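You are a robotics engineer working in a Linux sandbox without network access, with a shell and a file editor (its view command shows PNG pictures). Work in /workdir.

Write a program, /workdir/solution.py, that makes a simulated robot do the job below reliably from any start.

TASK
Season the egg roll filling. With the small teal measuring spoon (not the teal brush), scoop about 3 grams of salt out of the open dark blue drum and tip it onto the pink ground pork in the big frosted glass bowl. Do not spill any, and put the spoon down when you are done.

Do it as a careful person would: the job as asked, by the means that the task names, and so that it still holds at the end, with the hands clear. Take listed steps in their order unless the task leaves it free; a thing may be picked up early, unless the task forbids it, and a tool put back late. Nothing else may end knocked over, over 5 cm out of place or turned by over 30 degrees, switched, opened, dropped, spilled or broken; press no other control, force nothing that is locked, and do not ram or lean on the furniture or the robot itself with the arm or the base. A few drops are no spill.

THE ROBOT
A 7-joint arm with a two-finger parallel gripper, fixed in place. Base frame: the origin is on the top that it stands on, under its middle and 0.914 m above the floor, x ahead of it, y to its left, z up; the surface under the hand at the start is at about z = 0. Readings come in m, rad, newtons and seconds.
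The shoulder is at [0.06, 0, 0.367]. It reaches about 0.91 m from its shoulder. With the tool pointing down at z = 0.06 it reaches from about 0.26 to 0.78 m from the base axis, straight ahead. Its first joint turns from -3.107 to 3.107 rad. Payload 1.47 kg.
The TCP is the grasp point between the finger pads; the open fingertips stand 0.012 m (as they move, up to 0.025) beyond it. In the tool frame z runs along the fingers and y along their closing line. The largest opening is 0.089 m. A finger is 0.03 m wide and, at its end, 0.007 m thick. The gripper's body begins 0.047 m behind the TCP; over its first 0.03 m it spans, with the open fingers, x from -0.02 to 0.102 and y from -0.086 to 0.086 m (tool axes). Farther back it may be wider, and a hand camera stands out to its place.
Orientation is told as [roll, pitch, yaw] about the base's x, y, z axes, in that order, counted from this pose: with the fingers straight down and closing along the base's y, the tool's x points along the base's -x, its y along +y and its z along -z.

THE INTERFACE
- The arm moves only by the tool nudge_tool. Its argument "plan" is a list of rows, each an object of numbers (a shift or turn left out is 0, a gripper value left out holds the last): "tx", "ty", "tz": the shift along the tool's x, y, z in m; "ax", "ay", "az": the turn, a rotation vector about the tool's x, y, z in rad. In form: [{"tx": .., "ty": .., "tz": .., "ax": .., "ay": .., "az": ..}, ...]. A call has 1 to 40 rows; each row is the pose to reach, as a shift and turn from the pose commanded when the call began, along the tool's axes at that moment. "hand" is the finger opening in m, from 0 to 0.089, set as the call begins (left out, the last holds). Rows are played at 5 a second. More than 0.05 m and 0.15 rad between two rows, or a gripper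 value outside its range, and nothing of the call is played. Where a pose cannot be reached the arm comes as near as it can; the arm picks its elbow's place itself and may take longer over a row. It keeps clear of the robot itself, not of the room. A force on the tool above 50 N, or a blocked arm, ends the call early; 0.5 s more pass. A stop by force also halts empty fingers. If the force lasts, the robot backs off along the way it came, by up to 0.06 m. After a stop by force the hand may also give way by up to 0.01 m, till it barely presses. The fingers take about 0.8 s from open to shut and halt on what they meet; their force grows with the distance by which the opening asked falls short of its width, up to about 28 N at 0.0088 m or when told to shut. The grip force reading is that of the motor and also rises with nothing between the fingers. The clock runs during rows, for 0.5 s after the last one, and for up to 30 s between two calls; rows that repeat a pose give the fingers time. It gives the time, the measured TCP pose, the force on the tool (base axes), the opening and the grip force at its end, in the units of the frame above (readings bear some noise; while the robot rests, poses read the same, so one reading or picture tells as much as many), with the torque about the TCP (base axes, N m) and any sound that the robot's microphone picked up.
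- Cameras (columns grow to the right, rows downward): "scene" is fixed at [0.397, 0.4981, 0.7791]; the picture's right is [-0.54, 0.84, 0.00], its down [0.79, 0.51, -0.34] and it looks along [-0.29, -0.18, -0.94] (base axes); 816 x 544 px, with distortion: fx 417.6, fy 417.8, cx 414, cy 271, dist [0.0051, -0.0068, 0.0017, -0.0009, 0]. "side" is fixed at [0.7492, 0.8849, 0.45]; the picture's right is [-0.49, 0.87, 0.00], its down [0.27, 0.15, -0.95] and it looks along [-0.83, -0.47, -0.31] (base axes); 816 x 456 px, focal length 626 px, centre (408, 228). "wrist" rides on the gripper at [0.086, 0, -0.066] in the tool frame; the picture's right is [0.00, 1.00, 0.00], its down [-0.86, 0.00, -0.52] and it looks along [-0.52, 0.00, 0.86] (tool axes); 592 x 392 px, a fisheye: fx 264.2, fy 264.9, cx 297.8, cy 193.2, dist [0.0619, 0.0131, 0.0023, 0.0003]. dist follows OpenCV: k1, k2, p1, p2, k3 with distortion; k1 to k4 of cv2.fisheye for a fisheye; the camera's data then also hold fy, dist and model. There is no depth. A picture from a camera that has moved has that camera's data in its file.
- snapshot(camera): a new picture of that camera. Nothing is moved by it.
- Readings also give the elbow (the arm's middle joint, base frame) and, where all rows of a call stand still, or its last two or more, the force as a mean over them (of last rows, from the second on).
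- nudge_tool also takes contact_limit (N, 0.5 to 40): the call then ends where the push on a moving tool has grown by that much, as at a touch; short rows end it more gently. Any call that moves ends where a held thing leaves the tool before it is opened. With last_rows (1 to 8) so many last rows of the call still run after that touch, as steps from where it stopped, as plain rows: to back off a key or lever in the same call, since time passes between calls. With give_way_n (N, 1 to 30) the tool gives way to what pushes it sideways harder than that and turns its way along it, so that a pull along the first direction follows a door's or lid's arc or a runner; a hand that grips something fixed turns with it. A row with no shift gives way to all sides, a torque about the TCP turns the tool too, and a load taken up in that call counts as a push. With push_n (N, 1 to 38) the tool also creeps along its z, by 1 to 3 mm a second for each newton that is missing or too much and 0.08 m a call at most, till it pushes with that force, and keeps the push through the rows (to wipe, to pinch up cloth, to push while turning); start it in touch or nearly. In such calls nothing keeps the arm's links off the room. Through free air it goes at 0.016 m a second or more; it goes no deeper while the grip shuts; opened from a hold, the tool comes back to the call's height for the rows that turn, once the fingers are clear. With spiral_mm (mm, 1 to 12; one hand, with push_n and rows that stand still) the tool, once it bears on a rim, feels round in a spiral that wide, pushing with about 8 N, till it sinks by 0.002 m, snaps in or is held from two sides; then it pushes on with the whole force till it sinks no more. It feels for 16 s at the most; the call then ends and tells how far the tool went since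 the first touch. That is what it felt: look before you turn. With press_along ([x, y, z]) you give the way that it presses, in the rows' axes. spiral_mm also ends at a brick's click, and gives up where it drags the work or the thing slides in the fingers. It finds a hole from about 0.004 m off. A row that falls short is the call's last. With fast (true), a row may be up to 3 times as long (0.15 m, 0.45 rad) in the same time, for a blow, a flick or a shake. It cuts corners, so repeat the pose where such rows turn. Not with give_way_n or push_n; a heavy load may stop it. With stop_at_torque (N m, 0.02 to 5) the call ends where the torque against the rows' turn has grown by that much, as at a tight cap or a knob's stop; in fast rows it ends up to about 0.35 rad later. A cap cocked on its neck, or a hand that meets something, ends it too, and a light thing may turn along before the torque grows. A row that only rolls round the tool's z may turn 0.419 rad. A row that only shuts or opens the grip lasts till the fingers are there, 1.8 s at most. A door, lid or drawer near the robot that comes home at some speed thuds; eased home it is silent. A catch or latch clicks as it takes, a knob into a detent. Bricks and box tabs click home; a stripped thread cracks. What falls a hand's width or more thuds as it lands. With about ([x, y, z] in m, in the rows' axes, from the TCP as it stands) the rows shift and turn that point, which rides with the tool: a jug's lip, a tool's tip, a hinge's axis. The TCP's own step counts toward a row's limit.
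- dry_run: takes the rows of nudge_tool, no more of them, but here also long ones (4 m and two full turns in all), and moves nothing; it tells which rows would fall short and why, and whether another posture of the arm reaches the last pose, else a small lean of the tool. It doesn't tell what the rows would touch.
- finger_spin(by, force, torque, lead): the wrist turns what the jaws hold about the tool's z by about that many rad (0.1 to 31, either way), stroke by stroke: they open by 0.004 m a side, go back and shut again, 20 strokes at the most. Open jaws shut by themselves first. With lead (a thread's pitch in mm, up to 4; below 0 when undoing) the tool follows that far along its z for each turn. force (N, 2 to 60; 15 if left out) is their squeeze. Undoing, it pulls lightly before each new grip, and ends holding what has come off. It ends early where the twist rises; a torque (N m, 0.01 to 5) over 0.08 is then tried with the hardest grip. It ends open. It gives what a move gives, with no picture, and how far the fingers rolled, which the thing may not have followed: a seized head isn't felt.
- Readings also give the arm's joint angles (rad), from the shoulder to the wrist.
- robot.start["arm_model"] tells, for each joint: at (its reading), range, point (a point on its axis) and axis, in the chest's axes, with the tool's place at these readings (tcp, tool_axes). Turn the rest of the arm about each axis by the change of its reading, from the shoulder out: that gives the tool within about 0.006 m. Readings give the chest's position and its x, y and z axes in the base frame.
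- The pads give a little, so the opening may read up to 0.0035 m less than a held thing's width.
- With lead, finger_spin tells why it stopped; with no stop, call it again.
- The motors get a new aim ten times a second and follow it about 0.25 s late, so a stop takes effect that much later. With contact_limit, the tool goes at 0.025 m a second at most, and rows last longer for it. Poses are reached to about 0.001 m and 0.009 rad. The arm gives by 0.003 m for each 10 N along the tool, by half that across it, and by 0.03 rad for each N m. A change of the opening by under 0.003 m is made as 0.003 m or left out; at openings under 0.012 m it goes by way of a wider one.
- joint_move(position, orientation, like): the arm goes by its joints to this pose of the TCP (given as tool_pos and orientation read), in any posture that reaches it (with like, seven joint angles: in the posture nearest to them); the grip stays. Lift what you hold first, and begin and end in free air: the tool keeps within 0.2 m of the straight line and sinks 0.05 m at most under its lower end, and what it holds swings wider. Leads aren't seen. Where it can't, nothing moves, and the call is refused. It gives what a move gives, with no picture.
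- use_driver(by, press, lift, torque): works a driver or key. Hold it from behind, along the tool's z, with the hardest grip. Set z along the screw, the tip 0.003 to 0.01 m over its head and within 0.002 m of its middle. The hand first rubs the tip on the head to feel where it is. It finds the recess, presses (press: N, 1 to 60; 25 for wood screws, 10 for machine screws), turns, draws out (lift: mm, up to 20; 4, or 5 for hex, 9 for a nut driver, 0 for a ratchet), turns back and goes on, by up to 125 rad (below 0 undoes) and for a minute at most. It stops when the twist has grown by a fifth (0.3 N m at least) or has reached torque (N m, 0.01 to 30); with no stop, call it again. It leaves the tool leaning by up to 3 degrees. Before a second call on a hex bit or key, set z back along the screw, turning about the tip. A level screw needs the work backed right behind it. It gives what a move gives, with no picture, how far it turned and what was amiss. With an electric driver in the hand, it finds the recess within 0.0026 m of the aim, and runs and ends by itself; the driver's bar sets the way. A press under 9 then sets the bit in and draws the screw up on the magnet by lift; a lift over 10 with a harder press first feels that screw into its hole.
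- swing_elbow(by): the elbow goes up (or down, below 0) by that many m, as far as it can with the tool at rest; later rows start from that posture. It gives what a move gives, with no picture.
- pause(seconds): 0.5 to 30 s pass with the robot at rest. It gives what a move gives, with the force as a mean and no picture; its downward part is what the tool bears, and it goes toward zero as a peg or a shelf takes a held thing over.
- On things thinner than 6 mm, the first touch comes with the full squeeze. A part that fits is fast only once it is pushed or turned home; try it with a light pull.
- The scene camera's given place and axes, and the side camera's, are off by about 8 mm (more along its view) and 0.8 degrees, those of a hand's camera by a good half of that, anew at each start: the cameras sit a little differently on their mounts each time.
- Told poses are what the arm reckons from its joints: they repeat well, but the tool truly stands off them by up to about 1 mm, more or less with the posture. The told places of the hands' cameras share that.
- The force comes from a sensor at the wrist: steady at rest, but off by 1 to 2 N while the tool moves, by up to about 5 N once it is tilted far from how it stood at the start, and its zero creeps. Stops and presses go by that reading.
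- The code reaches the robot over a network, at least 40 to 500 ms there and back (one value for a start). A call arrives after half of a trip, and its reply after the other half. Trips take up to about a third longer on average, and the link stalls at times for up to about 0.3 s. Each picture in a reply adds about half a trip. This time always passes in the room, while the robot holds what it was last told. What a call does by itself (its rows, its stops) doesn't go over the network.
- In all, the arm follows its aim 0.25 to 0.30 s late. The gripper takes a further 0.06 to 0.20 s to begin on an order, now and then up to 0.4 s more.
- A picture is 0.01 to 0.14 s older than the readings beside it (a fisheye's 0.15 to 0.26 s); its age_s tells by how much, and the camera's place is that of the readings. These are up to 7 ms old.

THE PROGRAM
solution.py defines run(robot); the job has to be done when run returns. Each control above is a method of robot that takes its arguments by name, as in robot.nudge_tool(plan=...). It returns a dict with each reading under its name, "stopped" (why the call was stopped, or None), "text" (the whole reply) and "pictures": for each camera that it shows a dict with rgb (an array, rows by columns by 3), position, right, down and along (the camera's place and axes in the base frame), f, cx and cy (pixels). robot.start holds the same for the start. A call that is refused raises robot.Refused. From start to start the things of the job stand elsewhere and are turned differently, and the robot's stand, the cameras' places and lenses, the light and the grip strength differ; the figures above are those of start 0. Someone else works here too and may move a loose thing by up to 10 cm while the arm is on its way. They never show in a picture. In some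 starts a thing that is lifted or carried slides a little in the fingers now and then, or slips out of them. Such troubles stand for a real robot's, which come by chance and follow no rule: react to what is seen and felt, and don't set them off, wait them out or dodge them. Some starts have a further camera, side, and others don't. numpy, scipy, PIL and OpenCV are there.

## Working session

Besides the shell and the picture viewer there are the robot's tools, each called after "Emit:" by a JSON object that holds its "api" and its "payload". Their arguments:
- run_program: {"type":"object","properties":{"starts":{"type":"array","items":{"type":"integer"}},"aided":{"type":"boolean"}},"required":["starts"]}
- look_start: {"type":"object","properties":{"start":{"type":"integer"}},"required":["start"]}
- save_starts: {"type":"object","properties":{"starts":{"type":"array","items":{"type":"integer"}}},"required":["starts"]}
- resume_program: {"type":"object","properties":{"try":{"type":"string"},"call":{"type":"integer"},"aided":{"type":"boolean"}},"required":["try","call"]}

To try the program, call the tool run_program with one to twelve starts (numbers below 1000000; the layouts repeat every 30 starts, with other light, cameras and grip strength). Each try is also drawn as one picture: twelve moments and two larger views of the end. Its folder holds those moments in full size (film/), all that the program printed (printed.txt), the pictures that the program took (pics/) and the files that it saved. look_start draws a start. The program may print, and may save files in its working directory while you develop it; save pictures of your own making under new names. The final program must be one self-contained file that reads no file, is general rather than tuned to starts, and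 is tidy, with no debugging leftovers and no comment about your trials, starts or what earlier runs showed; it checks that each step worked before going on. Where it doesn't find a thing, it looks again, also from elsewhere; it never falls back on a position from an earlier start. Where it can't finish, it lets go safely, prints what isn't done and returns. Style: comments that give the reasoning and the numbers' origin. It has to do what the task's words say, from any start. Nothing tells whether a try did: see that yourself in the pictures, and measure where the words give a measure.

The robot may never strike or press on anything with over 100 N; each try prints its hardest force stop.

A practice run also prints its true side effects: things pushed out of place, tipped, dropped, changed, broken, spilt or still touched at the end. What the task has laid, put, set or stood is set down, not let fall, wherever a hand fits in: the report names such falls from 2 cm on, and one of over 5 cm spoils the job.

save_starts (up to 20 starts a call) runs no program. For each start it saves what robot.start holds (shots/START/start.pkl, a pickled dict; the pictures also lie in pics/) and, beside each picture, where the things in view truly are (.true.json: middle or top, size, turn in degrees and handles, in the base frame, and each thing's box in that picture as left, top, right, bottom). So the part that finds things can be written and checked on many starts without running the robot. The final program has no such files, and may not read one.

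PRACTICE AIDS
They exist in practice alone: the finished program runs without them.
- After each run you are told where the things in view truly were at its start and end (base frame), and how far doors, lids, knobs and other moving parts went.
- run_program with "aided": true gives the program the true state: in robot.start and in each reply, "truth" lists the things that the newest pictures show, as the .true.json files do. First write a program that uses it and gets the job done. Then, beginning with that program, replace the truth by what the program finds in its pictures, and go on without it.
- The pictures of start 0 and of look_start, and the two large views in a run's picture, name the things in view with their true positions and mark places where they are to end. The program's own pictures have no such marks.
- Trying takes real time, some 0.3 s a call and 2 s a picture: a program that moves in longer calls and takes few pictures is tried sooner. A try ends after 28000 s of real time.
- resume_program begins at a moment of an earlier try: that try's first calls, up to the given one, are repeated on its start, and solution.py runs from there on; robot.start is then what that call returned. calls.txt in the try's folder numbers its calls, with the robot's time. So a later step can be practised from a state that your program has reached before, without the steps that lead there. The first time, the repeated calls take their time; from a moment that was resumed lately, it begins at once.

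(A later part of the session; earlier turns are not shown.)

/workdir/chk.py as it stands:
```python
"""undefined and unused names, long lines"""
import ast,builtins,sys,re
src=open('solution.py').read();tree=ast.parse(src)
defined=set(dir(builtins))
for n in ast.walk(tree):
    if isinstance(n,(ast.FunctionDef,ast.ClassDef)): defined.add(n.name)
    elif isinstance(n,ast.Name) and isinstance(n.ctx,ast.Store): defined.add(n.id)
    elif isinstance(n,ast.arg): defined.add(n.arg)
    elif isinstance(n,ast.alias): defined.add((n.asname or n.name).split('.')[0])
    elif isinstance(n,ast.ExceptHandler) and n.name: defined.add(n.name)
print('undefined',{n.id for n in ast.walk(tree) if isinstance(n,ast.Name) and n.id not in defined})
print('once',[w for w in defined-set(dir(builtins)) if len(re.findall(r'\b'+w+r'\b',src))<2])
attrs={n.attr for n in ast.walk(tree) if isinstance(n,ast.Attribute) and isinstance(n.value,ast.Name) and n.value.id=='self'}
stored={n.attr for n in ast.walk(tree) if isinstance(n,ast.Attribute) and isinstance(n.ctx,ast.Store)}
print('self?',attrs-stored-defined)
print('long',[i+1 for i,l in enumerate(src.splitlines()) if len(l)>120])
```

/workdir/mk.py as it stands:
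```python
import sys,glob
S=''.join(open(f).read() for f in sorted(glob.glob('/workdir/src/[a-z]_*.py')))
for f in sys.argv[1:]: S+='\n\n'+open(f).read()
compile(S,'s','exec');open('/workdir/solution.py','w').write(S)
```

```bash
cd /workdir; cat src/f_spoon.py src/e_hand.py src/c_arm.py
```

```text
# The spoon's frame: origin in the middle of the cup's rim, axes as in spoon_axes. The sizes are
# measured in close pictures; the handle's top lies in the plane of the rim.
CUP_RADIUS, CUP_DEPTH = 0.0155, 0.0145
REST_DIP = rad(-5)   # lying on the counter, it rests on the cup's bottom and the handle's end


def lying(cup, azimuth):
    """The pose of the spoon on the counter."""
    return Pose(level(cup, CUP_DEPTH), spoon_axes(azimuth, REST_DIP))


def is_raised(spoon):
    """Whether it lies on or in something taller than the cutting board, as it may after a fall."""
    return spoon.p[2] > 0.04


def handle_width(back):
    return np.interp(back, (0.015, 0.106), (0.0104, 0.0166))


def handle_outline():
    side = [[-back, handle_width(back) / 2, 0] for back in np.linspace(0.018, 0.102, 15)]
    end = [[-0.1062, 0, 0] + 0.0083 * heading(a) for a in rad(np.arange(90, 271, 20))]
    return np.vstack([side, end, np.multiply(side[::-1], [1, -1, 1])])


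# Points round the spoon's edge in its own frame, in order; and fewer of them, with the cup's underside.
CUP_OUTLINE = np.array([CUP_RADIUS * heading(a) for a in rad(np.arange(-150, 151, 10))])
OUTLINE = np.vstack([CUP_OUTLINE, handle_outline()])
SPOON_BODY = np.vstack([OUTLINE[::2], CUP_OUTLINE[::3] * 0.7 - UP * 0.009, [-UP * CUP_DEPTH]])


# ------------------------------------------------------------------ seeing the spoon

# How far the spoon may be off a guess, along and about its own axes (m, rad).
LYING = np.array([0.01, 0.01, 1e-5, 1e-4, 1e-4, 0.1])
LEVEL = np.array([0.01, 0.01, 0.01, 0.01, 0.03, 0.1])
FALLEN = np.array([0.01, 0.01, 0.02, 0.1, 0.3, 0.1])
HELD = np.array([0.01, 0.002, 0.0002, 0.03, 0.05, 0.03])   # it can only slide along its handle and droop


def teal(view):
    """How far red lies below green and blue, in grey levels and as a share of the brightness.

    The spoon has a share of about 0.7, or 0.3 through the glass; grey things have about 0."""
    r, g, b = cv2.GaussianBlur(view.rgb.astype(np.float32), (0, 0), 0.7).transpose(2, 0, 1)
    excess = np.minimum(g, b) - r
    return excess, excess / (np.maximum(g, b) + 12)


def teal_edge_distance(view):
    """Pixels from the edge of teal things, below zero inside. The edge lies at half the excess."""
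    excess, share = teal(view)
    strong = np.where(share > 0.22, excess, 0)
    inside = (excess > 0.45 * cv2.dilate(strong, np.ones((5, 5)))) & (cv2.dilate(strong, np.ones((3, 3))) > 12)
    inside = ndimage.binary_fill_holes(inside)
    signed = ndimage.distance_transform_edt(~inside) - ndimage.distance_transform_edt(inside)
    return ndimage.gaussian_filter(signed - 0.5 * np.sign(signed), 0.7)


def fit_spoon(views, guess, slack, pivot=None):
    """Moves the spoon's outline onto the teal edges in the views.

    slack is how far it may be off the guess, along and about its own axes; it turns about the
    pivot, or else about its cup. Gives the pose and, for each view, the share of the outline in
    sight that lies on an edge."""
    about = np.zeros(3) if pivot is None else guess.inv().apply(pivot)
    fields = [teal_edge_distance(view) for view in views]
    seen = [view.sample(guess.apply(OUTLINE)[None])[1][0] for view in views]

    def pose_at(x):
        R = turn(x[3:] * slack[3:])
        return guess @ Pose(about + R @ (x[:3] * slack[:3] - about), R)

    def misses(x):
        points = pose_at(x).apply(OUTLINE)
        return [ndimage.map_coordinates(field, view.pixels(points[ok]).T[::-1], order=1, mode="nearest")
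                for view, field, ok in zip(views, fields, seen)]

    def cost(x, scale):
        miss = np.concatenate(misses(x))
        return np.concatenate([miss / np.hypot(1, miss / scale), x])   # hidden stretches stop pulling

    x = np.zeros(6)
    for scale in (12, 4, 1.2):   # px
        x = least_squares(cost, x, args=(scale,), max_nfev=30).x
    return pose_at(x), np.array([(np.abs(m) < 1.3).sum() / max(len(m), 0.6 * len(OUTLINE)) for m in misses(x)])


def spoon_shapes(view, z):
    """Poses at the height z where the view shows a teal patch of about the spoon's shape."""
    cell, half = 0.002, 0.075
    excess, share = teal(view)
    grid = plane_grid(view.pose.p, 0.7, cell, z)
    flat, valid = view.sample(grid, np.where(share > 0.18, excess, 0).astype(np.float32))
    flat *= valid
    patches, count = ndimage.label(flat > 25)
    found = []
    for index in range(1, count + 1):
        spots, weights = grid[patches == index], flat[patches == index]
        if not 0.0007 < len(spots) * cell ** 2 < 0.005:   # m2; the spoon covers 0.002
            continue
        middle = spots.mean(0)
        long_way = azimuth_of(np.linalg.svd(spots - middle, full_matrices=False)[2][0])
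        near = view.sample(plane_grid(middle, half + 0.04, cell, z), excess)[0].clip(0, np.median(weights))
        best = (0, None)
        for azimuth in np.add.outer([0, np.pi], rad(np.arange(-6, 7, 3))).ravel() + long_way:
            shape = np.zeros((2 * round(half / cell) + 1,) * 2, np.uint8)
            edge = ((OUTLINE + [0.05, 0, 0]) @ spoon_axes(azimuth).T)[:, 1::-1] / cell + len(shape) // 2
            cv2.fillPoly(shape, [np.rint(edge * 16).astype(np.int32)], 255, cv2.LINE_AA, 4)
            fit = cv2.matchTemplate(near, shape.astype(np.float32), cv2.TM_CCOEFF_NORMED)
            shift = (np.array(np.unravel_index(fit.argmax(), fit.shape)) - len(fit) // 2) * cell
            if fit.max() > best[0]:
                cup = level(middle[:2] + shift, z) + 0.05 * heading(azimuth)
                best = (fit.max(), Pose(cup, spoon_axes(azimuth, REST_DIP)))
        if best[0] > 0.55:
            found.append(best)
    return found


def find_spoon(views, vessel=None):
    """The pose of the spoon that at least two of the views agree on, or None.

    It is looked for on the counter and the board; or, given a vessel's place, fallen into that.
    The brush is teal too, but has another outline and leans in its cup."""
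    z, slack, least = (0.01, LEVEL, 0.75) if vessel is None else (FOOD_TOP, FALLEN, 0.85)
    tried, best = [], (0, None)
    for _, guess in sorted((guess for view in views for guess in spoon_shapes(view, z)), key=lambda pair: -pair[0]):
        if any(apart(guess.p, other.p) < 0.015 for other in tried) or len(tried) > 5:
            continue
        tried.append(guess)
        pose, shares = fit_spoon(views, guess, slack)
        clear = [view for view, share in zip(views, shares) if share > least]
        likely = not is_raised(pose) if vessel is None else is_raised(pose) and apart(pose.p, vessel) < BOWL_RADIUS
        if likely and len(clear) >= 2 and np.sort(shares)[-2:].sum() > best[0]:
            flat = pose.p[2] < CUP_DEPTH + 0.01   # on the counter, whose height is known better than it is seen
            pose = lying(pose.p, azimuth_of(pose.R[:, 0])) if flat else pose
            best = (np.sort(shares)[-2:].sum(), fit_spoon(clear, pose, LYING if flat else slack)[0])
    return best[1]


def is_upside_down(view, spoon):
    """Whether the view shows the cup's dome, which is as bright as the handle and fades towards its edge.

    The hollow side has a lip that is brighter than the wall within, by 6 % at least nearly all round."""
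    def brightness(points):
        return view.sample(spoon.apply(points))[0][..., 1:].mean(2)

    spokes = brightness(CUP_OUTLINE[:, None] * np.linspace(0.7, 1.06, 23)[:, None])
    lip = np.percentile((spokes / np.minimum.accumulate(spokes + 1, 1)).max(1), 25)
    return lip < 1.045 and spokes[:, 0].mean() > 0.8 * brightness(plane_grid([-0.025, 0], 0.004, 0.001, 0)).mean()


def count_grains(view, spoon):
    """How many grains lie in the level cup, to about one grain.

    In a heap, each covers 25 mm2 of the teal. A glint in the empty cup covers up to twice that,
    so a few grains are counted singly, as bright spots of their size (6 mm)."""
    cell = 0.0003
    grid = plane_grid([0, 0], CUP_RADIUS + 0.004, cell, 0)
    from_rim = CUP_RADIUS - np.linalg.norm(grid, axis=2)
    flat, valid = view.sample(spoon.apply(grid))
    inside = valid & (from_rim > 0.001)
    red = flat[..., 0].astype(float)
    ratio = red / (flat[..., 1:].mean(2) + 2)
    bare = np.percentile(ratio[from_rim > 0.001], 15)   # the cup's own colour in this light
    white = (ratio - bare) / (1 - bare)
    salt = max(np.percentile(white[from_rim > 0.003], 92), 0.9)   # the grains' colour, if there are some
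    heap = ndimage.binary_opening(inside & (white > 0.55 * salt), iterations=3).sum() * cell ** 2 / 25e-6
    if heap > 3:
        return heap
    spots = -ndimage.gaussian_laplace(red * (from_rim > cell), 0.0012 / cell)
    near = np.linalg.norm(plane_grid([0, 0], 6, 1, 0), axis=2) <= 6
    peaks = (spots == ndimage.maximum_filter(spots, footprint=near)) & (spots > 0) & inside
    return (peaks & (ndimage.gaussian_filter(white, 2) > 0.75)).sum()


# ------------------------------------------------------------------ shapes of hand and spoon

CAMERA = np.array([0.086, 0.0, -0.066])   # in the tool frame


def box(x, y, z, spacing=0.011):
    """Points on the faces of a box given by its three ranges."""
    sides = [np.linspace(lo, hi, max(2, int(np.ceil((hi - lo) / spacing)) + 1)) for lo, hi in (x, y, z)]
    points = np.stack(np.meshgrid(*sides, indexing="ij"), -1)
    face = np.ones(points.shape[:3], bool)
    face[1:-1, 1:-1, 1:-1] = False
    return points[face]


def fingertip(gap):
    """How far the fingertips stand beyond the TCP: 0.025 m shut, 0.012 m wide open, and by touch 1.3 mm more."""
    return 0.0263 - 0.013 * (gap / 0.089) ** 2


def pad_corner(gap, lean=1.0):
    """The spot of the pads, in the tool frame, that comes lowest when the hand leans that much."""
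    return np.array([-0.013 * np.clip(lean / rad(15), -1, 1), 0, fingertip(gap)])


def finger_parts(gap):
    """Pad, knuckle and outer link of both fingers in the tool frame, as measured from the side."""
    tip, half = fingertip(gap), gap / 2
    parts = [box((-0.015, 0.015), (half, half + 0.008), (tip - 0.015, tip), 0.008),
             box((-0.015, 0.015), (half, half + 0.019), (tip - 0.072, tip - 0.015)),
             box((-0.006, 0.006), (half + 0.019, 0.056 + 0.35 * gap), (tip - 0.095, tip - 0.055))]
    return parts + [part * [1, -1, 1] for part in parts]


def body_parts():
    """The rest of the hand in the tool frame: shell, rear box, camera, its bracket, and wrist."""
    around = np.array([heading(a) for a in np.arange(0, 2 * np.pi, np.pi / 10)])
    rounded = np.sign(around) * np.abs(around) ** 0.6
    shell = [rounded * [np.interp(z, (-0.157, -0.047), (0.039, 0.027)), 0.055, 0] + UP * z
             for z in np.linspace(-0.157, -0.047, 10)]
    wrist = [around * 0.043 + UP * z for z in np.arange(-0.27, -0.16, 0.015)]
    camera = box((-0.013, 0.013), (-0.016, 0.016), (-0.014, 0.014)) @ turn([0, rad(31), 0]) + [0.096, 0, -0.083]
    return [np.vstack(shell), box((-0.06, -0.03), (-0.02, 0.02), (-0.13, -0.087)), camera,
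            np.linspace([0.04, 0, -0.13], [0.09, 0, -0.098], 6), np.vstack(wrist)]


# ------------------------------------------------------------------ the arm

TRAVEL = 0.41   # m: the bottle is 0.30 tall, and a move by the joints may sink by 0.05


class Kinematics:
    """The arm's own model, worked on many postures (rows of q) at once."""

    SPARE = 0.10   # rad kept from each joint's stop, as the arm picks its elbow a little otherwise
    STRAIGHT = 0.40   # rad: the elbow's reading at the arm's full stretch

    def __init__(self, start):
        model = start["arm_model"]
        chest = Pose(start["chest position"], np.array(start["chest axes"]).T)
        self.q0 = np.array(model["at"])
        self.low, self.high = np.array(model["range"]).T
        self.points = chest.apply(model["point"])
        axes = np.array(model["axis"]) @ chest.R.T
        self.axes = axes / np.linalg.norm(axes, axis=1, keepdims=True)
        self.tool = chest @ Pose(model["tcp"], np.array(model["tool_axes"]).T)
        self.cross = np.array([np.cross(np.eye(3), a) for a in self.axes])
        self.shoulder = self.points[1]

    def forward(self, q):
        """Tool places, tool axes, and each joint's point and axis."""
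        R, t = np.tile(np.eye(3), (len(q), 1, 1)), np.zeros((len(q), 3))
        points, axes = [], []
        for i, K in enumerate(self.cross):
            points.append(R @ self.points[i] + t)
            axes.append(R @ self.axes[i])
            angle = (q[:, i] - self.q0[i])[:, None, None]
            R = R @ (np.eye(3) + np.sin(angle) * K + (1 - np.cos(angle)) * (K @ K))
            t = points[-1] - R @ self.points[i]
        return R @ self.tool.p + t, R @ self.tool.R, np.stack(points, 1), np.stack(axes, 1)

    def solve(self, q, p, R, rounds, ease=0.0):
        """Damped least squares from q towards the poses (p, R): postures, and which got there.

        With ease, the spare joint is used to draw the arm to the middle of its ranges."""
        lever = 0.25   # m: makes a turn comparable with a shift
        middle, span = (self.high + self.low) / 2, (self.high - self.low) / 2
        for i in range(rounds + 1):
            at, axes_now, points, axes = self.forward(q)
            error = np.hstack([p - at, lever * turn_vector(R @ axes_now.transpose(0, 2, 1))])
            size = np.linalg.norm(error, axis=1, keepdims=True)
            if i == rounds or (not ease and size.max() < 0.001):
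                return q, size[:, 0] < 0.002
            error *= np.minimum(1, 0.08 / (size + 1e-9))
            J = np.concatenate([np.cross(axes, at[:, None] - points), lever * axes], 2)
            inverse = J @ np.linalg.inv(J.transpose(0, 2, 1) @ J + 1e-4 * np.eye(6))
            pull = -ease * (i < rounds - 3) * ((q - middle) / span) ** 3 * [1, 1, 6, 1, 1, 1, 1]
            error -= np.einsum("nji,nj->ni", J, pull)
            change = np.clip(np.einsum("nji,ni->nj", inverse, error) + pull, -0.4, 0.4)
            q = np.clip(q + change, self.low + self.SPARE, self.high - self.SPARE)

    def seeds(self, place):
        """Elbow-up postures facing the place, with the wrist wound in each of its ways."""
        facing = azimuth_of(place - self.shoulder)
        return np.array([[facing, 0.4, 0, 1.9, fore, 0.9, spin]
                         for fore in (-1.5, 0, 1.5) for spin in (-2.1, 0, 2.1)])

    def trace(self, q, paths):
        """Follows each path from its own posture. Gives the postures [step, path, joint] and how
        freely each path is done: the least distance to a stop in rad, or -1 where it can't be."""
        paths = [fill_in(path, 0.04, 0.2) for path in paths]
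        track, good = [q], np.ones(len(q), bool)
        for step in range(max(map(len, paths))):
            going = np.flatnonzero(good & [step < len(path) for path in paths])
            if not len(going):
                break
            poses = [paths[i][step] for i in going]
            new, there = self.solve(q[going], np.array([a.p for a in poses]), np.array([a.R for a in poses]), 8)
            good[going] = there & (np.abs(new - q[going]).max(1) < 0.9)
            q = q.copy()
            q[going] = new
            track.append(q)
        track = np.array(track)
        freedom = np.minimum(track - self.low, self.high - track)
        freedom[..., 3] = np.minimum(freedom[..., 3] + 0.15, track[..., 3] - self.STRAIGHT)
        return track, np.where(good, freedom[1:].min((0, 2), initial=9), -1.0)


class Arm:
    """Moves the tool through poses given in the base frame and keeps the latest readings."""

    FINGERS_DOWN = np.diag([-1.0, 1, -1])   # the tool's axes at orientation zero

    def __init__(self, robot):
        self.robot = robot
        self.reading = robot.start
        self.model = Kinematics(robot.start)

    @property
    def pose(self):
        turned = Rotation.from_euler("xyz", self.reading["orientation"]).as_matrix()
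        return Pose(self.reading["tool_pos"], turned @ self.FINGERS_DOWN)

    @property
    def joints(self):
        return np.array(self.reading["joint angles"])

    @property
    def gap(self):
        return self.reading["finger_gap"]

    def rows(self, poses):
        back = self.pose.inv()
        steps = [back @ pose for pose in poses]
        return [dict(zip(("tx", "ty", "tz", "ax", "ay", "az"), map(float, [*s.p, *turn_vector(s.R)])))
                for s in steps]

    def move(self, poses, step=0.04, turn_step=0.12, **options):
        """Goes through the poses, one step each 0.2 s. Gives why it was stopped, or None."""
        dense = fill_in([self.pose] + list(poses), step, turn_step)
        for first in range(0, len(dense), 40):
            if first and not self.is_at(dense[first - 1], 0.01):
                return "it fell short of its way"
            try:
                self.reading = self.robot.nudge_tool(plan=self.rows(dense[first:first + 40]), **options)
            except self.robot.Refused as refusal:
                return str(refusal)
            if self.reading["stopped"]:
                return self.reading["stopped"]
        return None

    def is_at(self, pose, within=0.005):
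        off = self.pose.inv() @ pose
        return np.linalg.norm(off.p) < within and np.linalg.norm(turn_vector(off.R)) < 8 * within

    def can_follow(self, poses):
        """The arm's own word on whether it gets through the poses from where it stands."""
        ways = (fill_in([self.pose] + list(poses), 0.04 * coarse, 0.13 * coarse) for coarse in (1, 2, 3, 5, 12))
        dense = next((way for way in ways if len(way) <= 40), None)
        if dense is None:
            return False
        try:
            answer = self.robot.dry_run(plan=self.rows(dense))
        except self.robot.Refused:
            return False
        return not answer.get("would fall short")

    def swing_to(self, pose, posture, splits=2):
        """Goes by the joints, high over the counter. Gives whether it got there.

        A flip of the wrist swings the tool too wide for one move, so it is made in halves."""
        turned = Rotation.from_matrix(pose.R @ self.FINGERS_DOWN.T).as_euler("xyz")
        try:
            self.reading = self.robot.joint_move(position=pose.p.tolist(), orientation=turned.tolist(),
                                                 like=posture.tolist())
        except self.robot.Refused:
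            halfway = (self.joints + posture) / 2
            (p,), (R,), _, _ = self.model.forward(halfway[None])
            between = Pose(p, R).at_height(max(p[2], TRAVEL + 0.05))
            return (splits > 0 and self.swing_to(between, halfway, splits - 1)
                    and self.swing_to(pose, posture, splits - 1))
        return self.is_at(pose, 0.01)

    def set_gap(self, gap):
        self.reading = self.robot.nudge_tool(plan=[{"tx": 0.0}] * 5, hand=gap)
```

```bash
cd /workdir; python mk.py && python chk.py && cmp solution.py sol_059.py; sed -n 262,296p src/i_job.py; cat z2.py z3.py tr.py; ls runs/061_start222 | head; wc -l runs/061_start222/calls.txt; cat runs/061_start222/printed.txt | head -30; sed -n 1,5p runs/061_start222/calls.txt
```

```text
undefined set()
once ['run', '__matmul__']
self? set()
long []
    def touch_down(self, pose):
        """Goes straight down to about the pose till it touches. Gives how much higher that was."""
        self.check_hold(self.arm.move([pose.shifted(-0.008 * UP)], step=0.002, contact_limit=3))
        return self.arm.pose.p[2] - pose.p[2]

    def pick(self, plan):
        """From the start of a grasping plan: takes the spoon. False if it has moved or is missed."""
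        grasp, (self.way_out, hover, planned) = plan.task.note, plan.task.poses
        seen = self.sight_lying_spoon()
        self.arm.set_gap(grasp_gap(grasp))
        self.go([hover], contact_limit=GUARD)
        if grasp.lean > rad(-25):   # else the camera is under the hand and sees the spoon edge on
            seen = self.sight_lying_spoon() or seen
        if seen is None or apart(grasp_pose(seen, grasp).p, planned.p) > 0.012:
            return False
        self.spoon, pose, lift = seen, grasp_pose(seen, grasp), 0.0018   # the tips advance as they shut
        if self.setbacks and is_upside_down(self.view, seen):
            # The handle then lies flat and only 3 mm high, and it looks about 10 mm longer than it is.
            pose, lift = pose.shifted(level(0.015 * seen.R[:, 0], 0)), 0.0003
        self.go([pose.shifted(0.025 * UP)])
        higher = self.touch_down(pose)
        if higher > 0.006:   # a finger stands on something
            return False
        higher *= not is_raised(seen)   # then the fingers may find nothing to touch
        self.go([pose.shifted((higher + lift) * UP)])
        self.arm.set_gap(0.0)
        if abs(self.arm.gap + SPARE_GAP - grasp_gap(grasp)) > 0.005:
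            self.arm.set_gap(grasp_gap(grasp))
            return False
        self.hold = self.arm.pose.inv() @ self.spoon.shifted(higher * UP)
        self.fallen, self.misses = False, []
        self.back_out()
        return True

    def slide(self, plan):
from dev import *
run='runs/'+sys.argv[1];a,b=int(sys.argv[2]),int(sys.argv[3])
calls=[l.split() for l in open(run+'/calls.txt')];snaps=[(int(c[0]),float(c[1])) for c in calls if c[-1]=='snapshot']
F=sorted(glob.glob(run+'/pics/*_wrist.png'),key=lambda f:int(f.split('/')[-1].split('_')[0]))[-len(snaps):]
seat=seat_of(int(run.split('start')[-1]));ims=[];L=[];last=0
ab={'nudge_tool':'n','joint_move':'J','dry_run':'d','pause':'','snapshot':''}
for (c,t),f in zip(snaps,F):
    if a<=c<=b:
        v=View(load(f));T=v.told@seat.inv()
        lean=np.degrees(np.arccos(-T.R[2,2]))
        print(c,t,''.join(ab[x[-1]] for x in calls[last:c]),T.p.round(3),'az',round(np.degrees(wrap(tool_azimuth(T)))),'lean',round(lean))
        if T.p[2]<.3: ims.append(cv2.resize(cv2.imread(f)[100:380,160:440],(240,240)));L.append(f'c{c} t{t:.0f}')
    last=c
mont(ims[:30],'v/a.png',6,1,L[:30])
from dev import *
run='runs/'+sys.argv[1];a,b=int(sys.argv[2]),int(sys.argv[3])
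calls=[l.split() for l in open(run+'/calls.txt')];snaps=[(int(c[0]),float(c[1])) for c in calls if c[-1]=='snapshot']
F=sorted(glob.glob(run+'/pics/*_wrist.png'),key=lambda f:int(f.split('/')[-1].split('_')[0]))[-len(snaps):]
seat=seat_of(int(run.split('start')[-1]));last=0
ab={'nudge_tool':'n','joint_move':'J','dry_run':'d','pause':'','snapshot':''}
for (c,t),f in zip(snaps,F):
    if a<=c<=b:
        v=View(load(f));T=v.told@seat.inv();v.hide([T.apply(p) for p in finger_parts(.045)+body_parts()[:1]])
        if T.p[2]<.3:
            S=sorted(spoon_shapes(v,.01),key=lambda s:-s[0]);x=''
            if S:
                p,sh=fit_spoon([v],lying(S[0][1].p,azimuth_of(S[0][1].R[:,0])),LYING);x=f'cup {p.p.round(3)} az {np.degrees(azimuth_of(p.R[:,0])):.0f} share {sh[0]:.2f} dome {is_upside_down(v,p)}'
            print(c,t,''.join(ab[x[-1]] for x in calls[last:c]),[round(float(calls[i][1])-float(calls[i-1][1]),1) for i in range(last,c-2)],T.p.round(3),'az',round(np.degrees(wrap(tool_azimuth(T)))),'lean',round(np.degrees(np.arccos(-T.R[2,2]))),x)
    last=c
def trace(cls,name):
    f=getattr(cls,name)
    def g(self,*a,**k):
        try: r=f(self,*a,**k)
        except Trouble as e:
            if not isinstance(e,Lost): print(f"{self.arm.reading['t']:.0f} {name}!",end='; ')
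            raise
        x=r
        if isinstance(r,Plan):
            n=r.task.note
            if isinstance(n,tuple) and isinstance(n[1],Pose): n=[n[0],*n[1].p[:2]]
            x=f"{r.merit:.2f} {'sw' if r.lead is None else 'tr'} {'' if n is None else np.round(n.p[:2] if isinstance(n,Pose) else n,2).tolist()}".replace(', ',',')
        elif name=='find_spoon_again': x=np.round(self.spoon.p[:2],3).tolist()
        elif isinstance(r,(float,np.ndarray)): x=round(float(np.linalg.norm(r) if name=='follow' else r)*1000)
        if (r is False and name=='renew_grasp') or (name=='follow' and x<4) or (name=='touch_down' and abs(x)<2): return r
        print(f"{self.arm.reading['t']:.0f} {name[:5]} {'' if x is None else x}",end='; ')
        return r
    setattr(cls,name,g)
for n in ('survey','begin','pick','slide','put_down','touch_down','follow','turn_over','renew_grasp','find_spoon_again'): trace(Job,n)
_run=run
class Spy:
    def __init__(s,r): s.r=r
    def __getattr__(s,n):
        f=getattr(s.r,n)
        if n not in ('nudge_tool','joint_move'): return f
        def g(**k):
            r=f(**k)
            if r['stopped'] and k.get('contact_limit')!=3 or 'short by' in r['text'] or '50 N' in r['text']:
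                print(f"[{r['t']:.0f} {n} z{r['tool_pos'][2]:.3f} {str(r['stopped'])[:50]} {r['text'][r['text'].find('short by')-45:][:80] if 'short by' in r['text'] else ''}]",end=' ')
            return r
        return g
def run(robot): _run(Spy(robot))
def _wg(self):
    r=_w(self);print(f"w{self.dug*1000:.1f}={r:.2f}",end='; ');return r
_w=Job.weigh;Job.weigh=_wg
def _ck(self):
    h=self.hold;_c(self);d=h.inv().apply(self.hold.p)
    if np.linalg.norm(d)>.004: print(f"{self.arm.reading['t']:.0f} moved {d[0]*1e3:.0f},{d[2]*1e3:.0f}",end='; ')
_c=Job.check_spoon_in_hand;Job.check_spoon_in_hand=_ck
calls.txt
film
film.png
pics
printed.txt
solution.py
1516 runs/061_start222/calls.txt
Mishap: the spoon slipped out of the fingers.
Mishap: could not get hold of the spoon.
Mishap: could not get hold of the spoon.
Mishap: could not get hold of the spoon.
Mishap: could not get hold of the spoon.
Mishap: could not get hold of the spoon.
Mishap: could not get hold of the spoon.
Not done: no salt has been put on the pork.
1 1.9 s nudge_tool
2 5.3 s joint_move
3 6.5 s pause
4 6.7 s snapshot
5 8.0 s nudge_tool
```

```bash
cd /workdir; cat src/g_room.py; cat dev.py rs.py
```

```text
# ------------------------------------------------------------------ the counter and what is on it

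# Sizes of the two vessels, measured in stereo pictures; both rims are level circles.
DRUM_RADIUS, DRUM_TOP = 0.045, 0.128
BOWL_RADIUS, BOWL_TOP = 0.168, 0.141
FOOD_RADIUS, FOOD_TOP = 0.125, 0.115


def rim_near(views, guess, radius, z, half):
    """The middle of the level circle near the guess that the views' edges follow best, and how well.

    Each edge votes with its direction alone, so the faint rim of the glass counts like any other.
    At the rim's height only the rim falls in the same place in all views."""
    cell = radius / 45 if radius < 0.1 else 0.0015
    grid = plane_grid(guess, half + radius + 4 * cell, cell, z)
    votes, count = np.zeros(grid.shape[:2], complex), np.zeros(grid.shape[:2])
    for view in views:
        flat, valid = view.sample(grid, view.grey)
        light = np.log(flat + 10.0)
        slope = sum(ndimage.gaussian_filter(light, 1.0, order) * unit for order, unit in (((1, 0), 1), ((0, 1), 1j)))
        valid = ndimage.binary_erosion(valid, iterations=3, border_value=1)
        votes += valid * slope ** 2 / (np.abs(slope) ** 2 + 0.02 ** 2)
        count += valid
    votes /= np.maximum(count, 1)
    ring = plane_grid([0, 0], radius + 4 * cell, cell, 0) @ [1, 1j, 0]
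    weight = np.exp(-0.5 * ((np.abs(ring) - radius) / (1.2 * cell)) ** 2)
    fit = fftconvolve(votes, weight * np.exp(-2j * np.angle(ring)) / weight.sum(), "valid").real
    peak = np.unravel_index(fit.argmax(), fit.shape)
    return level(np.add(guess[:2], (np.array(peak) - len(fit) // 2) * cell), 0.0), fit.max()


class Room:
    """Heights over the counter, from stereo pairs, and how far any point is from what stands there."""

    CELL = 0.005
    FLAT = 0.007   # m: the stereo heights of the bare counter stay under this

    def __init__(self, stations, centre):
        self.views = [view for station in stations for view in station]
        self.grid = plane_grid(centre, 1.25, self.CELL, 0.0)
        pairs = [pair for station in stations for pair in zip(station, station[1:] + station)]
        self.eyes, self.clouds = [a.pose.p for a, _ in pairs], [stereo_points(a, b) for a, b in pairs]
        self.heights = self.tops(self.clouds)
        self.floor = self.tops([cloud[cloud[:, 2] < 0.035] for cloud in self.clouds])   # under overhangs too

    def index(self, points):
        return (np.asarray(points)[..., :2] - self.grid[0, 0, :2]) / self.CELL

    def cells(self, points):
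        return tuple(np.clip(np.rint(self.index(points)).astype(int), 0, len(self.grid) - 1).T)

    def ceilings(self):
        """How high each spot can be at most, as lines of sight of two clouds have passed over it."""
        levels = np.arange(0.02, 0.37, 0.02)
        passes = np.zeros(levels.shape + self.heights.shape, np.uint8)
        for eye, cloud in zip(self.eyes, self.clouds):
            for layer, z in zip(passes, levels):
                rays = cloud[cloud[:, 2] < z - 0.015] - eye
                layer[self.cells(eye + rays * (z - eye[2]) / rays[:, 2:])] += 1
        passes[-1] = 2
        return ndimage.grey_opening(levels[(passes >= 2).argmax(0)], 5) - 0.03   # tall things are 25 mm wide

    def tops(self, clouds):
        """The height that two clouds, and a third of all that saw the spot, reach; -1 where unseen."""
        layers = np.full((len(clouds),) + self.grid.shape[:2], -1, np.float32)
        for layer, points in zip(layers, clouds):
            np.maximum.at(layer, self.cells(points), points[:, 2])
        rank = np.maximum(1, (layers > -1).sum(0) // 3)
        tops = np.take_along_axis(-np.sort(-layers, 0), rank[None], 0)[0]
        usual = ndimage.median_filter(tops, 3)
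        return np.where((usual < tops) | (tops == -1), usual, tops)   # lone spikes are mismatches

    def distances(self, place):
        return np.linalg.norm(self.grid[..., :2] - place[:2], axis=2)

    def on_plate(self, margin=0.0):
        """The spots under the robot's plate, which is 0.28 by 0.35 m."""
        return (np.abs(self.grid[..., :2] - [0, 0.045]) - margin < [0.152, 0.187]).all(2)

    def share(self, inner, outer, low, high):
        """For each spot, the share of a ring about it that has heights between low and high."""
        ring = np.linalg.norm(plane_grid([0, 0], outer, self.CELL, 0), axis=2)
        ring = (ring >= inner) & (ring <= outer)
        return fftconvolve((self.heights > low) & (self.heights < high), ring / ring.sum(), "same")

    def peaks(self, score, least, margin):
        """The places of the best scores, at least 0.1 m apart and that margin off the robot's own plate."""
        places, score = [], np.where(self.on_plate(margin), 0, score)
        while score.max() > least and len(places) < 5:
            places.append(self.grid[np.unravel_index(score.argmax(), score.shape)])
            score = np.where(self.distances(places[-1]) < 0.1, 0, score)
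        return places

    def nearest_views(self, place, count=6):
        return sorted(self.views, key=lambda view: apart(view.pose.p, place))[:count]

    def bowl_guesses(self):
        """Places with a wide heap of food just under the height of the bowl's rim."""
        heap = self.share(0, FOOD_RADIUS - 0.01, 0.09, 0.15)
        return self.peaks(heap - self.share(0, BOWL_RADIUS, 0.16, 1), 0.3, 0.1)

    def drum_guesses(self):
        """Places with a small raised floor, the salt, that stand clear of other tall things."""
        return self.peaks(self.share(0, 0.035, 0.05, 0.135) - self.share(0.06, 0.08, 0.05, 1), 0.4, 0.01)

    def vessel(self, guesses, radius, top):
        """The guess, refined, at which a rim of that size is. True rims fit by 0.5 to 0.8, others by under 0.3."""
        fits = [rim_near(self.nearest_views(guess), guess, radius, top, 0.02 + radius / 4) for guess in guesses]
        return max(((fit, place) for place, fit in fits if fit > 0.4), key=lambda pair: pair[0], default=(0, None))[1]

    def salt_level(self, drum):
        """The height of the grains' tops, which stand a third of a grain over the middle of their surface."""
        points = np.vstack(self.clouds)
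        return np.median(points[np.linalg.norm(points[:, :2] - drum[:2], axis=1) < 0.03, 2]) + 0.002

    def take_out(self, spoon):
        """Clears the spoon from the map, down to what lies round it."""
        covered = np.zeros(self.heights.shape, np.uint8)
        cv2.fillPoly(covered, [np.rint(self.index(spoon.apply(OUTLINE))[:, ::-1]).astype(np.int32)], 1)
        near = ndimage.distance_transform_edt(covered == 0) * self.CELL < 0.012
        for heights in (self.heights, self.floor):
            heights[near & (heights < spoon.p[2] + 0.008)] = max(spoon.p[2] - CUP_DEPTH - 0.004, 0)

    def carry_over(self, old, new, radius):
        """Follows a vessel that someone has moved."""
        spots = np.argwhere(self.distances(old) < radius + 0.012)
        tops = self.heights[tuple(spots.T)]
        self.heights[tuple(spots.T)] = 0.02
        moved = tuple((spots + np.rint((new - old)[:2] / self.CELL).astype(int)).T)
        self.heights[moved] = np.maximum(self.heights[moved], tops)

    def settle(self, bowl, drum, spoon):
        """Works out the distance to the nearest thing, and to the edge of the bare counter.

        Stereo sees the glass badly, and the hand may have to reach under its rim. So the bowl
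        goes in as a solid of its own, by its outline as seen from the side. To get a fallen spoon
        out, it is hollow instead, down to 25 mm deep in the loose food."""
        heights = self.heights.copy()
        # Where a lid is plain white, stereo may find the wall under its edge instead, which leaves a notch.
        lids = (heights > 0.14).astype(np.uint8)
        for outline in cv2.findContours(lids, cv2.RETR_EXTERNAL, cv2.CHAIN_APPROX_SIMPLE)[0]:
            cv2.fillConvexPoly(lids, cv2.convexHull(outline), 1)
        heights[(lids > 0) & (heights > 0.03) & (heights < 0.14)] = 0.15
        # What was not seen, and the top of what is tall, counts as high as it could be.
        unsure = (heights == -1) | (heights > 0.1)
        heights[unsure] = np.maximum(heights, np.maximum(self.ceilings(), self.FLAT))[unsure]
        filled = FOOD_TOP - 0.025 if is_raised(spoon) else BOWL_TOP + 0.005
        for place, radius, top in ((np.zeros(2), 0.2, 0.12), (bowl, FOOD_RADIUS, filled)):   # the robot, the food
            heights[(self.distances(place) < radius) & (heights > top)] = top
        under_rim = (self.distances(bowl) >= FOOD_RADIUS) & (self.distances(bowl) < BOWL_RADIUS + 0.015)
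        heights[under_rim] = np.where(self.floor > -1, self.floor, 0.017)[under_rim]
        heights[self.distances(drum) < DRUM_RADIUS + self.CELL / 2] = DRUM_TOP
        self.bare = ndimage.distance_transform_edt(np.abs(heights) < self.FLAT - 0.002) * self.CELL

        self.corner = np.maximum(np.rint(self.index((bowl + drum + spoon.p) / 3)).astype(int) - 125, 0)
        part = tuple(slice(first, first + 250) for first in self.corner)
        z = np.arange(0, 0.36, self.CELL)
        wall = np.interp(z, (0.016, 0.04, 0.07, 0.1, BOWL_TOP), (0.07, 0.1, 0.125, 0.146, BOWL_RADIUS))
        solid = heights[part][..., None] > np.maximum(z - self.CELL / 2, self.FLAT)
        # The robot's plate stands out from its round foot 0.07 m over the counter.
        plate = self.on_plate() & (heights < 0.125)
        solid[(plate & (self.distances(np.zeros(2)) > 0.135))[part]] &= z > 0.065
        outside = self.distances(bowl)[part][..., None] - wall
        solid |= (outside < 0.005) & (z < np.where(outside < -0.008, filled, BOWL_TOP + 0.005))
        inside = ndimage.distance_transform_edt(solid) - solid
        self.field = ((ndimage.distance_transform_edt(~solid) - inside) * self.CELL).astype(np.float32)

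    def clearance(self, points):
        """Distance of each point from all that stands on the counter; the counter itself aside."""
        where = np.concatenate([self.index(points) - self.corner, points[..., 2:] / self.CELL], -1)
        inside = ndimage.map_coordinates(self.field, np.moveaxis(where, -1, 0), order=1, mode="nearest")
        return np.maximum(inside, points[..., 2] - 0.36)

    def bare_round(self, points):
        """How far the bare counter reaches round each point."""
        return ndimage.map_coordinates(self.bare, np.moveaxis(self.index(points), -1, 0), order=0)


def pork_spot(views, bowl):
    """The middle of the pork, or None.

    Colour casts and glare can make the pork white, so it is told from its neighbours: on the
    scale from green (scallion) to purple (onion) it lies between them, and it is the one wide,
    even patch there."""
    cell = 0.002
    grid = plane_grid(bowl, BOWL_RADIUS, cell, FOOD_TOP)
    food = np.linalg.norm(grid[..., :2] - bowl[:2], axis=2) < FOOD_RADIUS - 0.005
    total, count = np.zeros(food.shape), np.zeros(food.shape)
    for view in views:
        flat, valid = view.sample(grid)
        valid &= food
        if valid.sum() > 0.7 * food.sum():
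            r, g, b = cv2.GaussianBlur(flat.astype(np.float32), (0, 0), 2).transpose(2, 0, 1)
            purple = (b - g + 0.2 * (r - g)) / (r + g + b + 30)
            low, middle, high = np.percentile(purple[valid], (15, 50, 85))
            total += valid * (purple - middle) / (high - low + 1e-6)
            count += valid
    if not count.any():
        return None
    purple = total / np.maximum(count, 1)
    disc = np.linalg.norm(plane_grid([0, 0], 0.05, cell, 0), axis=2) <= 0.05   # the pork is 0.11 m wide
    even = max((fftconvolve((count > 0) * np.maximum(1 - np.abs(purple - tone) / 0.6, 0), disc / disc.sum(), "same")
                for tone in np.percentile(purple[count > 0], (25, 35, 45, 55))), key=np.max)
    return grid[even > even.max() - 0.02].mean(0) if even.max() > 0.6 else None
import glob,json,os,pickle,sys,time,cv2,numpy as np
from mont import mont
np.set_printoptions(precision=4,suppress=True,linewidth=160)
SRC=''.join(open(f).read() for f in sorted(glob.glob('/workdir/src/[a-z]_*.py')))
open('/workdir/built.py','w').write(SRC)
from built import *
def load(f):
    d=json.load(open(f[:-4]+'.json'));d['rgb']=cv2.imread(f)[...,::-1].copy();return d
def start_of(s): return pickle.load(open(f'/workdir/shots/{s%30}/start.pkl','rb'))
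def truth_of(s):
    th={}
    for f in glob.glob(f'/workdir/shots/{s%30}/pics/*.true.json'):
        for t in json.load(open(f))['things']: th[t['name']]=t
    return th
def seat_of(s):
    st=start_of(s)
    class R: start=st
    return Arm(R).pose.inv()@View(st['pictures']['wrist']).told
def wrist_views(run,gap=0.089):
    s=int(run.split('start')[-1]);seat=seat_of(s);out=[]
    for f in sorted(glob.glob(run+'/pics/*_wrist.png')):
        v=View(load(f));v.tool=v.told@seat.inv();v.name=os.path.basename(f)[:3]
        v.hide([v.tool.apply(p) for p in finger_parts(gap)+body_parts()[:1]]);out.append(v)
    return s,out
class Fake:
    def __init__(s,st): s.start=st
def replay(run,n=None,first=0):
    """job with the survey of a run rebuilt from its pictures"""
    f=f'/workdir/v/J{os.path.basename(run)}_{first}.pkl'
    s=int(run.split('start')[-1]);job=Job(Fake(start_of(s)))
    if os.path.exists(f): job.stations,job.mount=pickle.load(open(f,'rb'))
    else:
        calls=[l.split() for l in open(run+'/calls.txt')];names=[c[-1] for c in calls];pat='joint_move pause snapshot nudge_tool pause snapshot nudge_tool pause snapshot'.split()
        at=[i for i in range(first,len(names)) if names[i:i+9]==pat]
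        at=[a for k,a in enumerate(at) if a-at[0]<=13*k][:n]
        V=wrist_views(run)[1][1:]
        for a in at:
            job.stations.append([V[names[:a+j].count('snapshot')] for j in (2,5,8)])
        job.mount=align([v for st in job.stations for v in st],job.mount,True)
        pickle.dump((job.stations,job.mount),open(f,'wb'))
    job.spoon=find_spoon([v for st in job.stations[:3] for v in st]);job.find_things();job.salt=job.room.salt_level(job.drum);job.room.take_out(job.spoon);job.settle();return job
def hmap(z):
    im=cv2.applyColorMap(np.clip(np.maximum(z+0.005,0)**0.6*600,0,255).astype(np.uint8),cv2.COLORMAP_TURBO);im[z==-1]=0;return im
def brief(pl,n=2): return [(round(float(p.merit),2),round(float(p.task.cost),2),np.round(p.task.note,2).tolist() if isinstance(p.task.note,tuple) else None) for p in pl[:n]]
"""helpers for resumed tests: job=resume(robot,run) rebuilds the Job from the run's survey"""
import sys;sys.path.insert(0,'/workdir')

from dev import *
exec(open('/workdir/tr.py').read().split('_run=run')[0]);exec('def _wg'+open('/workdir/tr.py').read().split('def _wg')[1])
def resume(robot,run,grasp=None,n=None):
    job=replay('/workdir/runs/'+run,n)
    robot.start={**job.robot.start,**robot.pause(seconds=.5)}
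    job.robot,job.arm=robot,Arm(robot)
    job.choices=job.work_grasps()
    if grasp:
        flat=lying(np.zeros(2),0);job.hold=grasp_pose(flat,Grasp(grasp[0],0,rad(grasp[1]),0)).inv()@flat
        job.check_spoon_in_hand()
    return job
```

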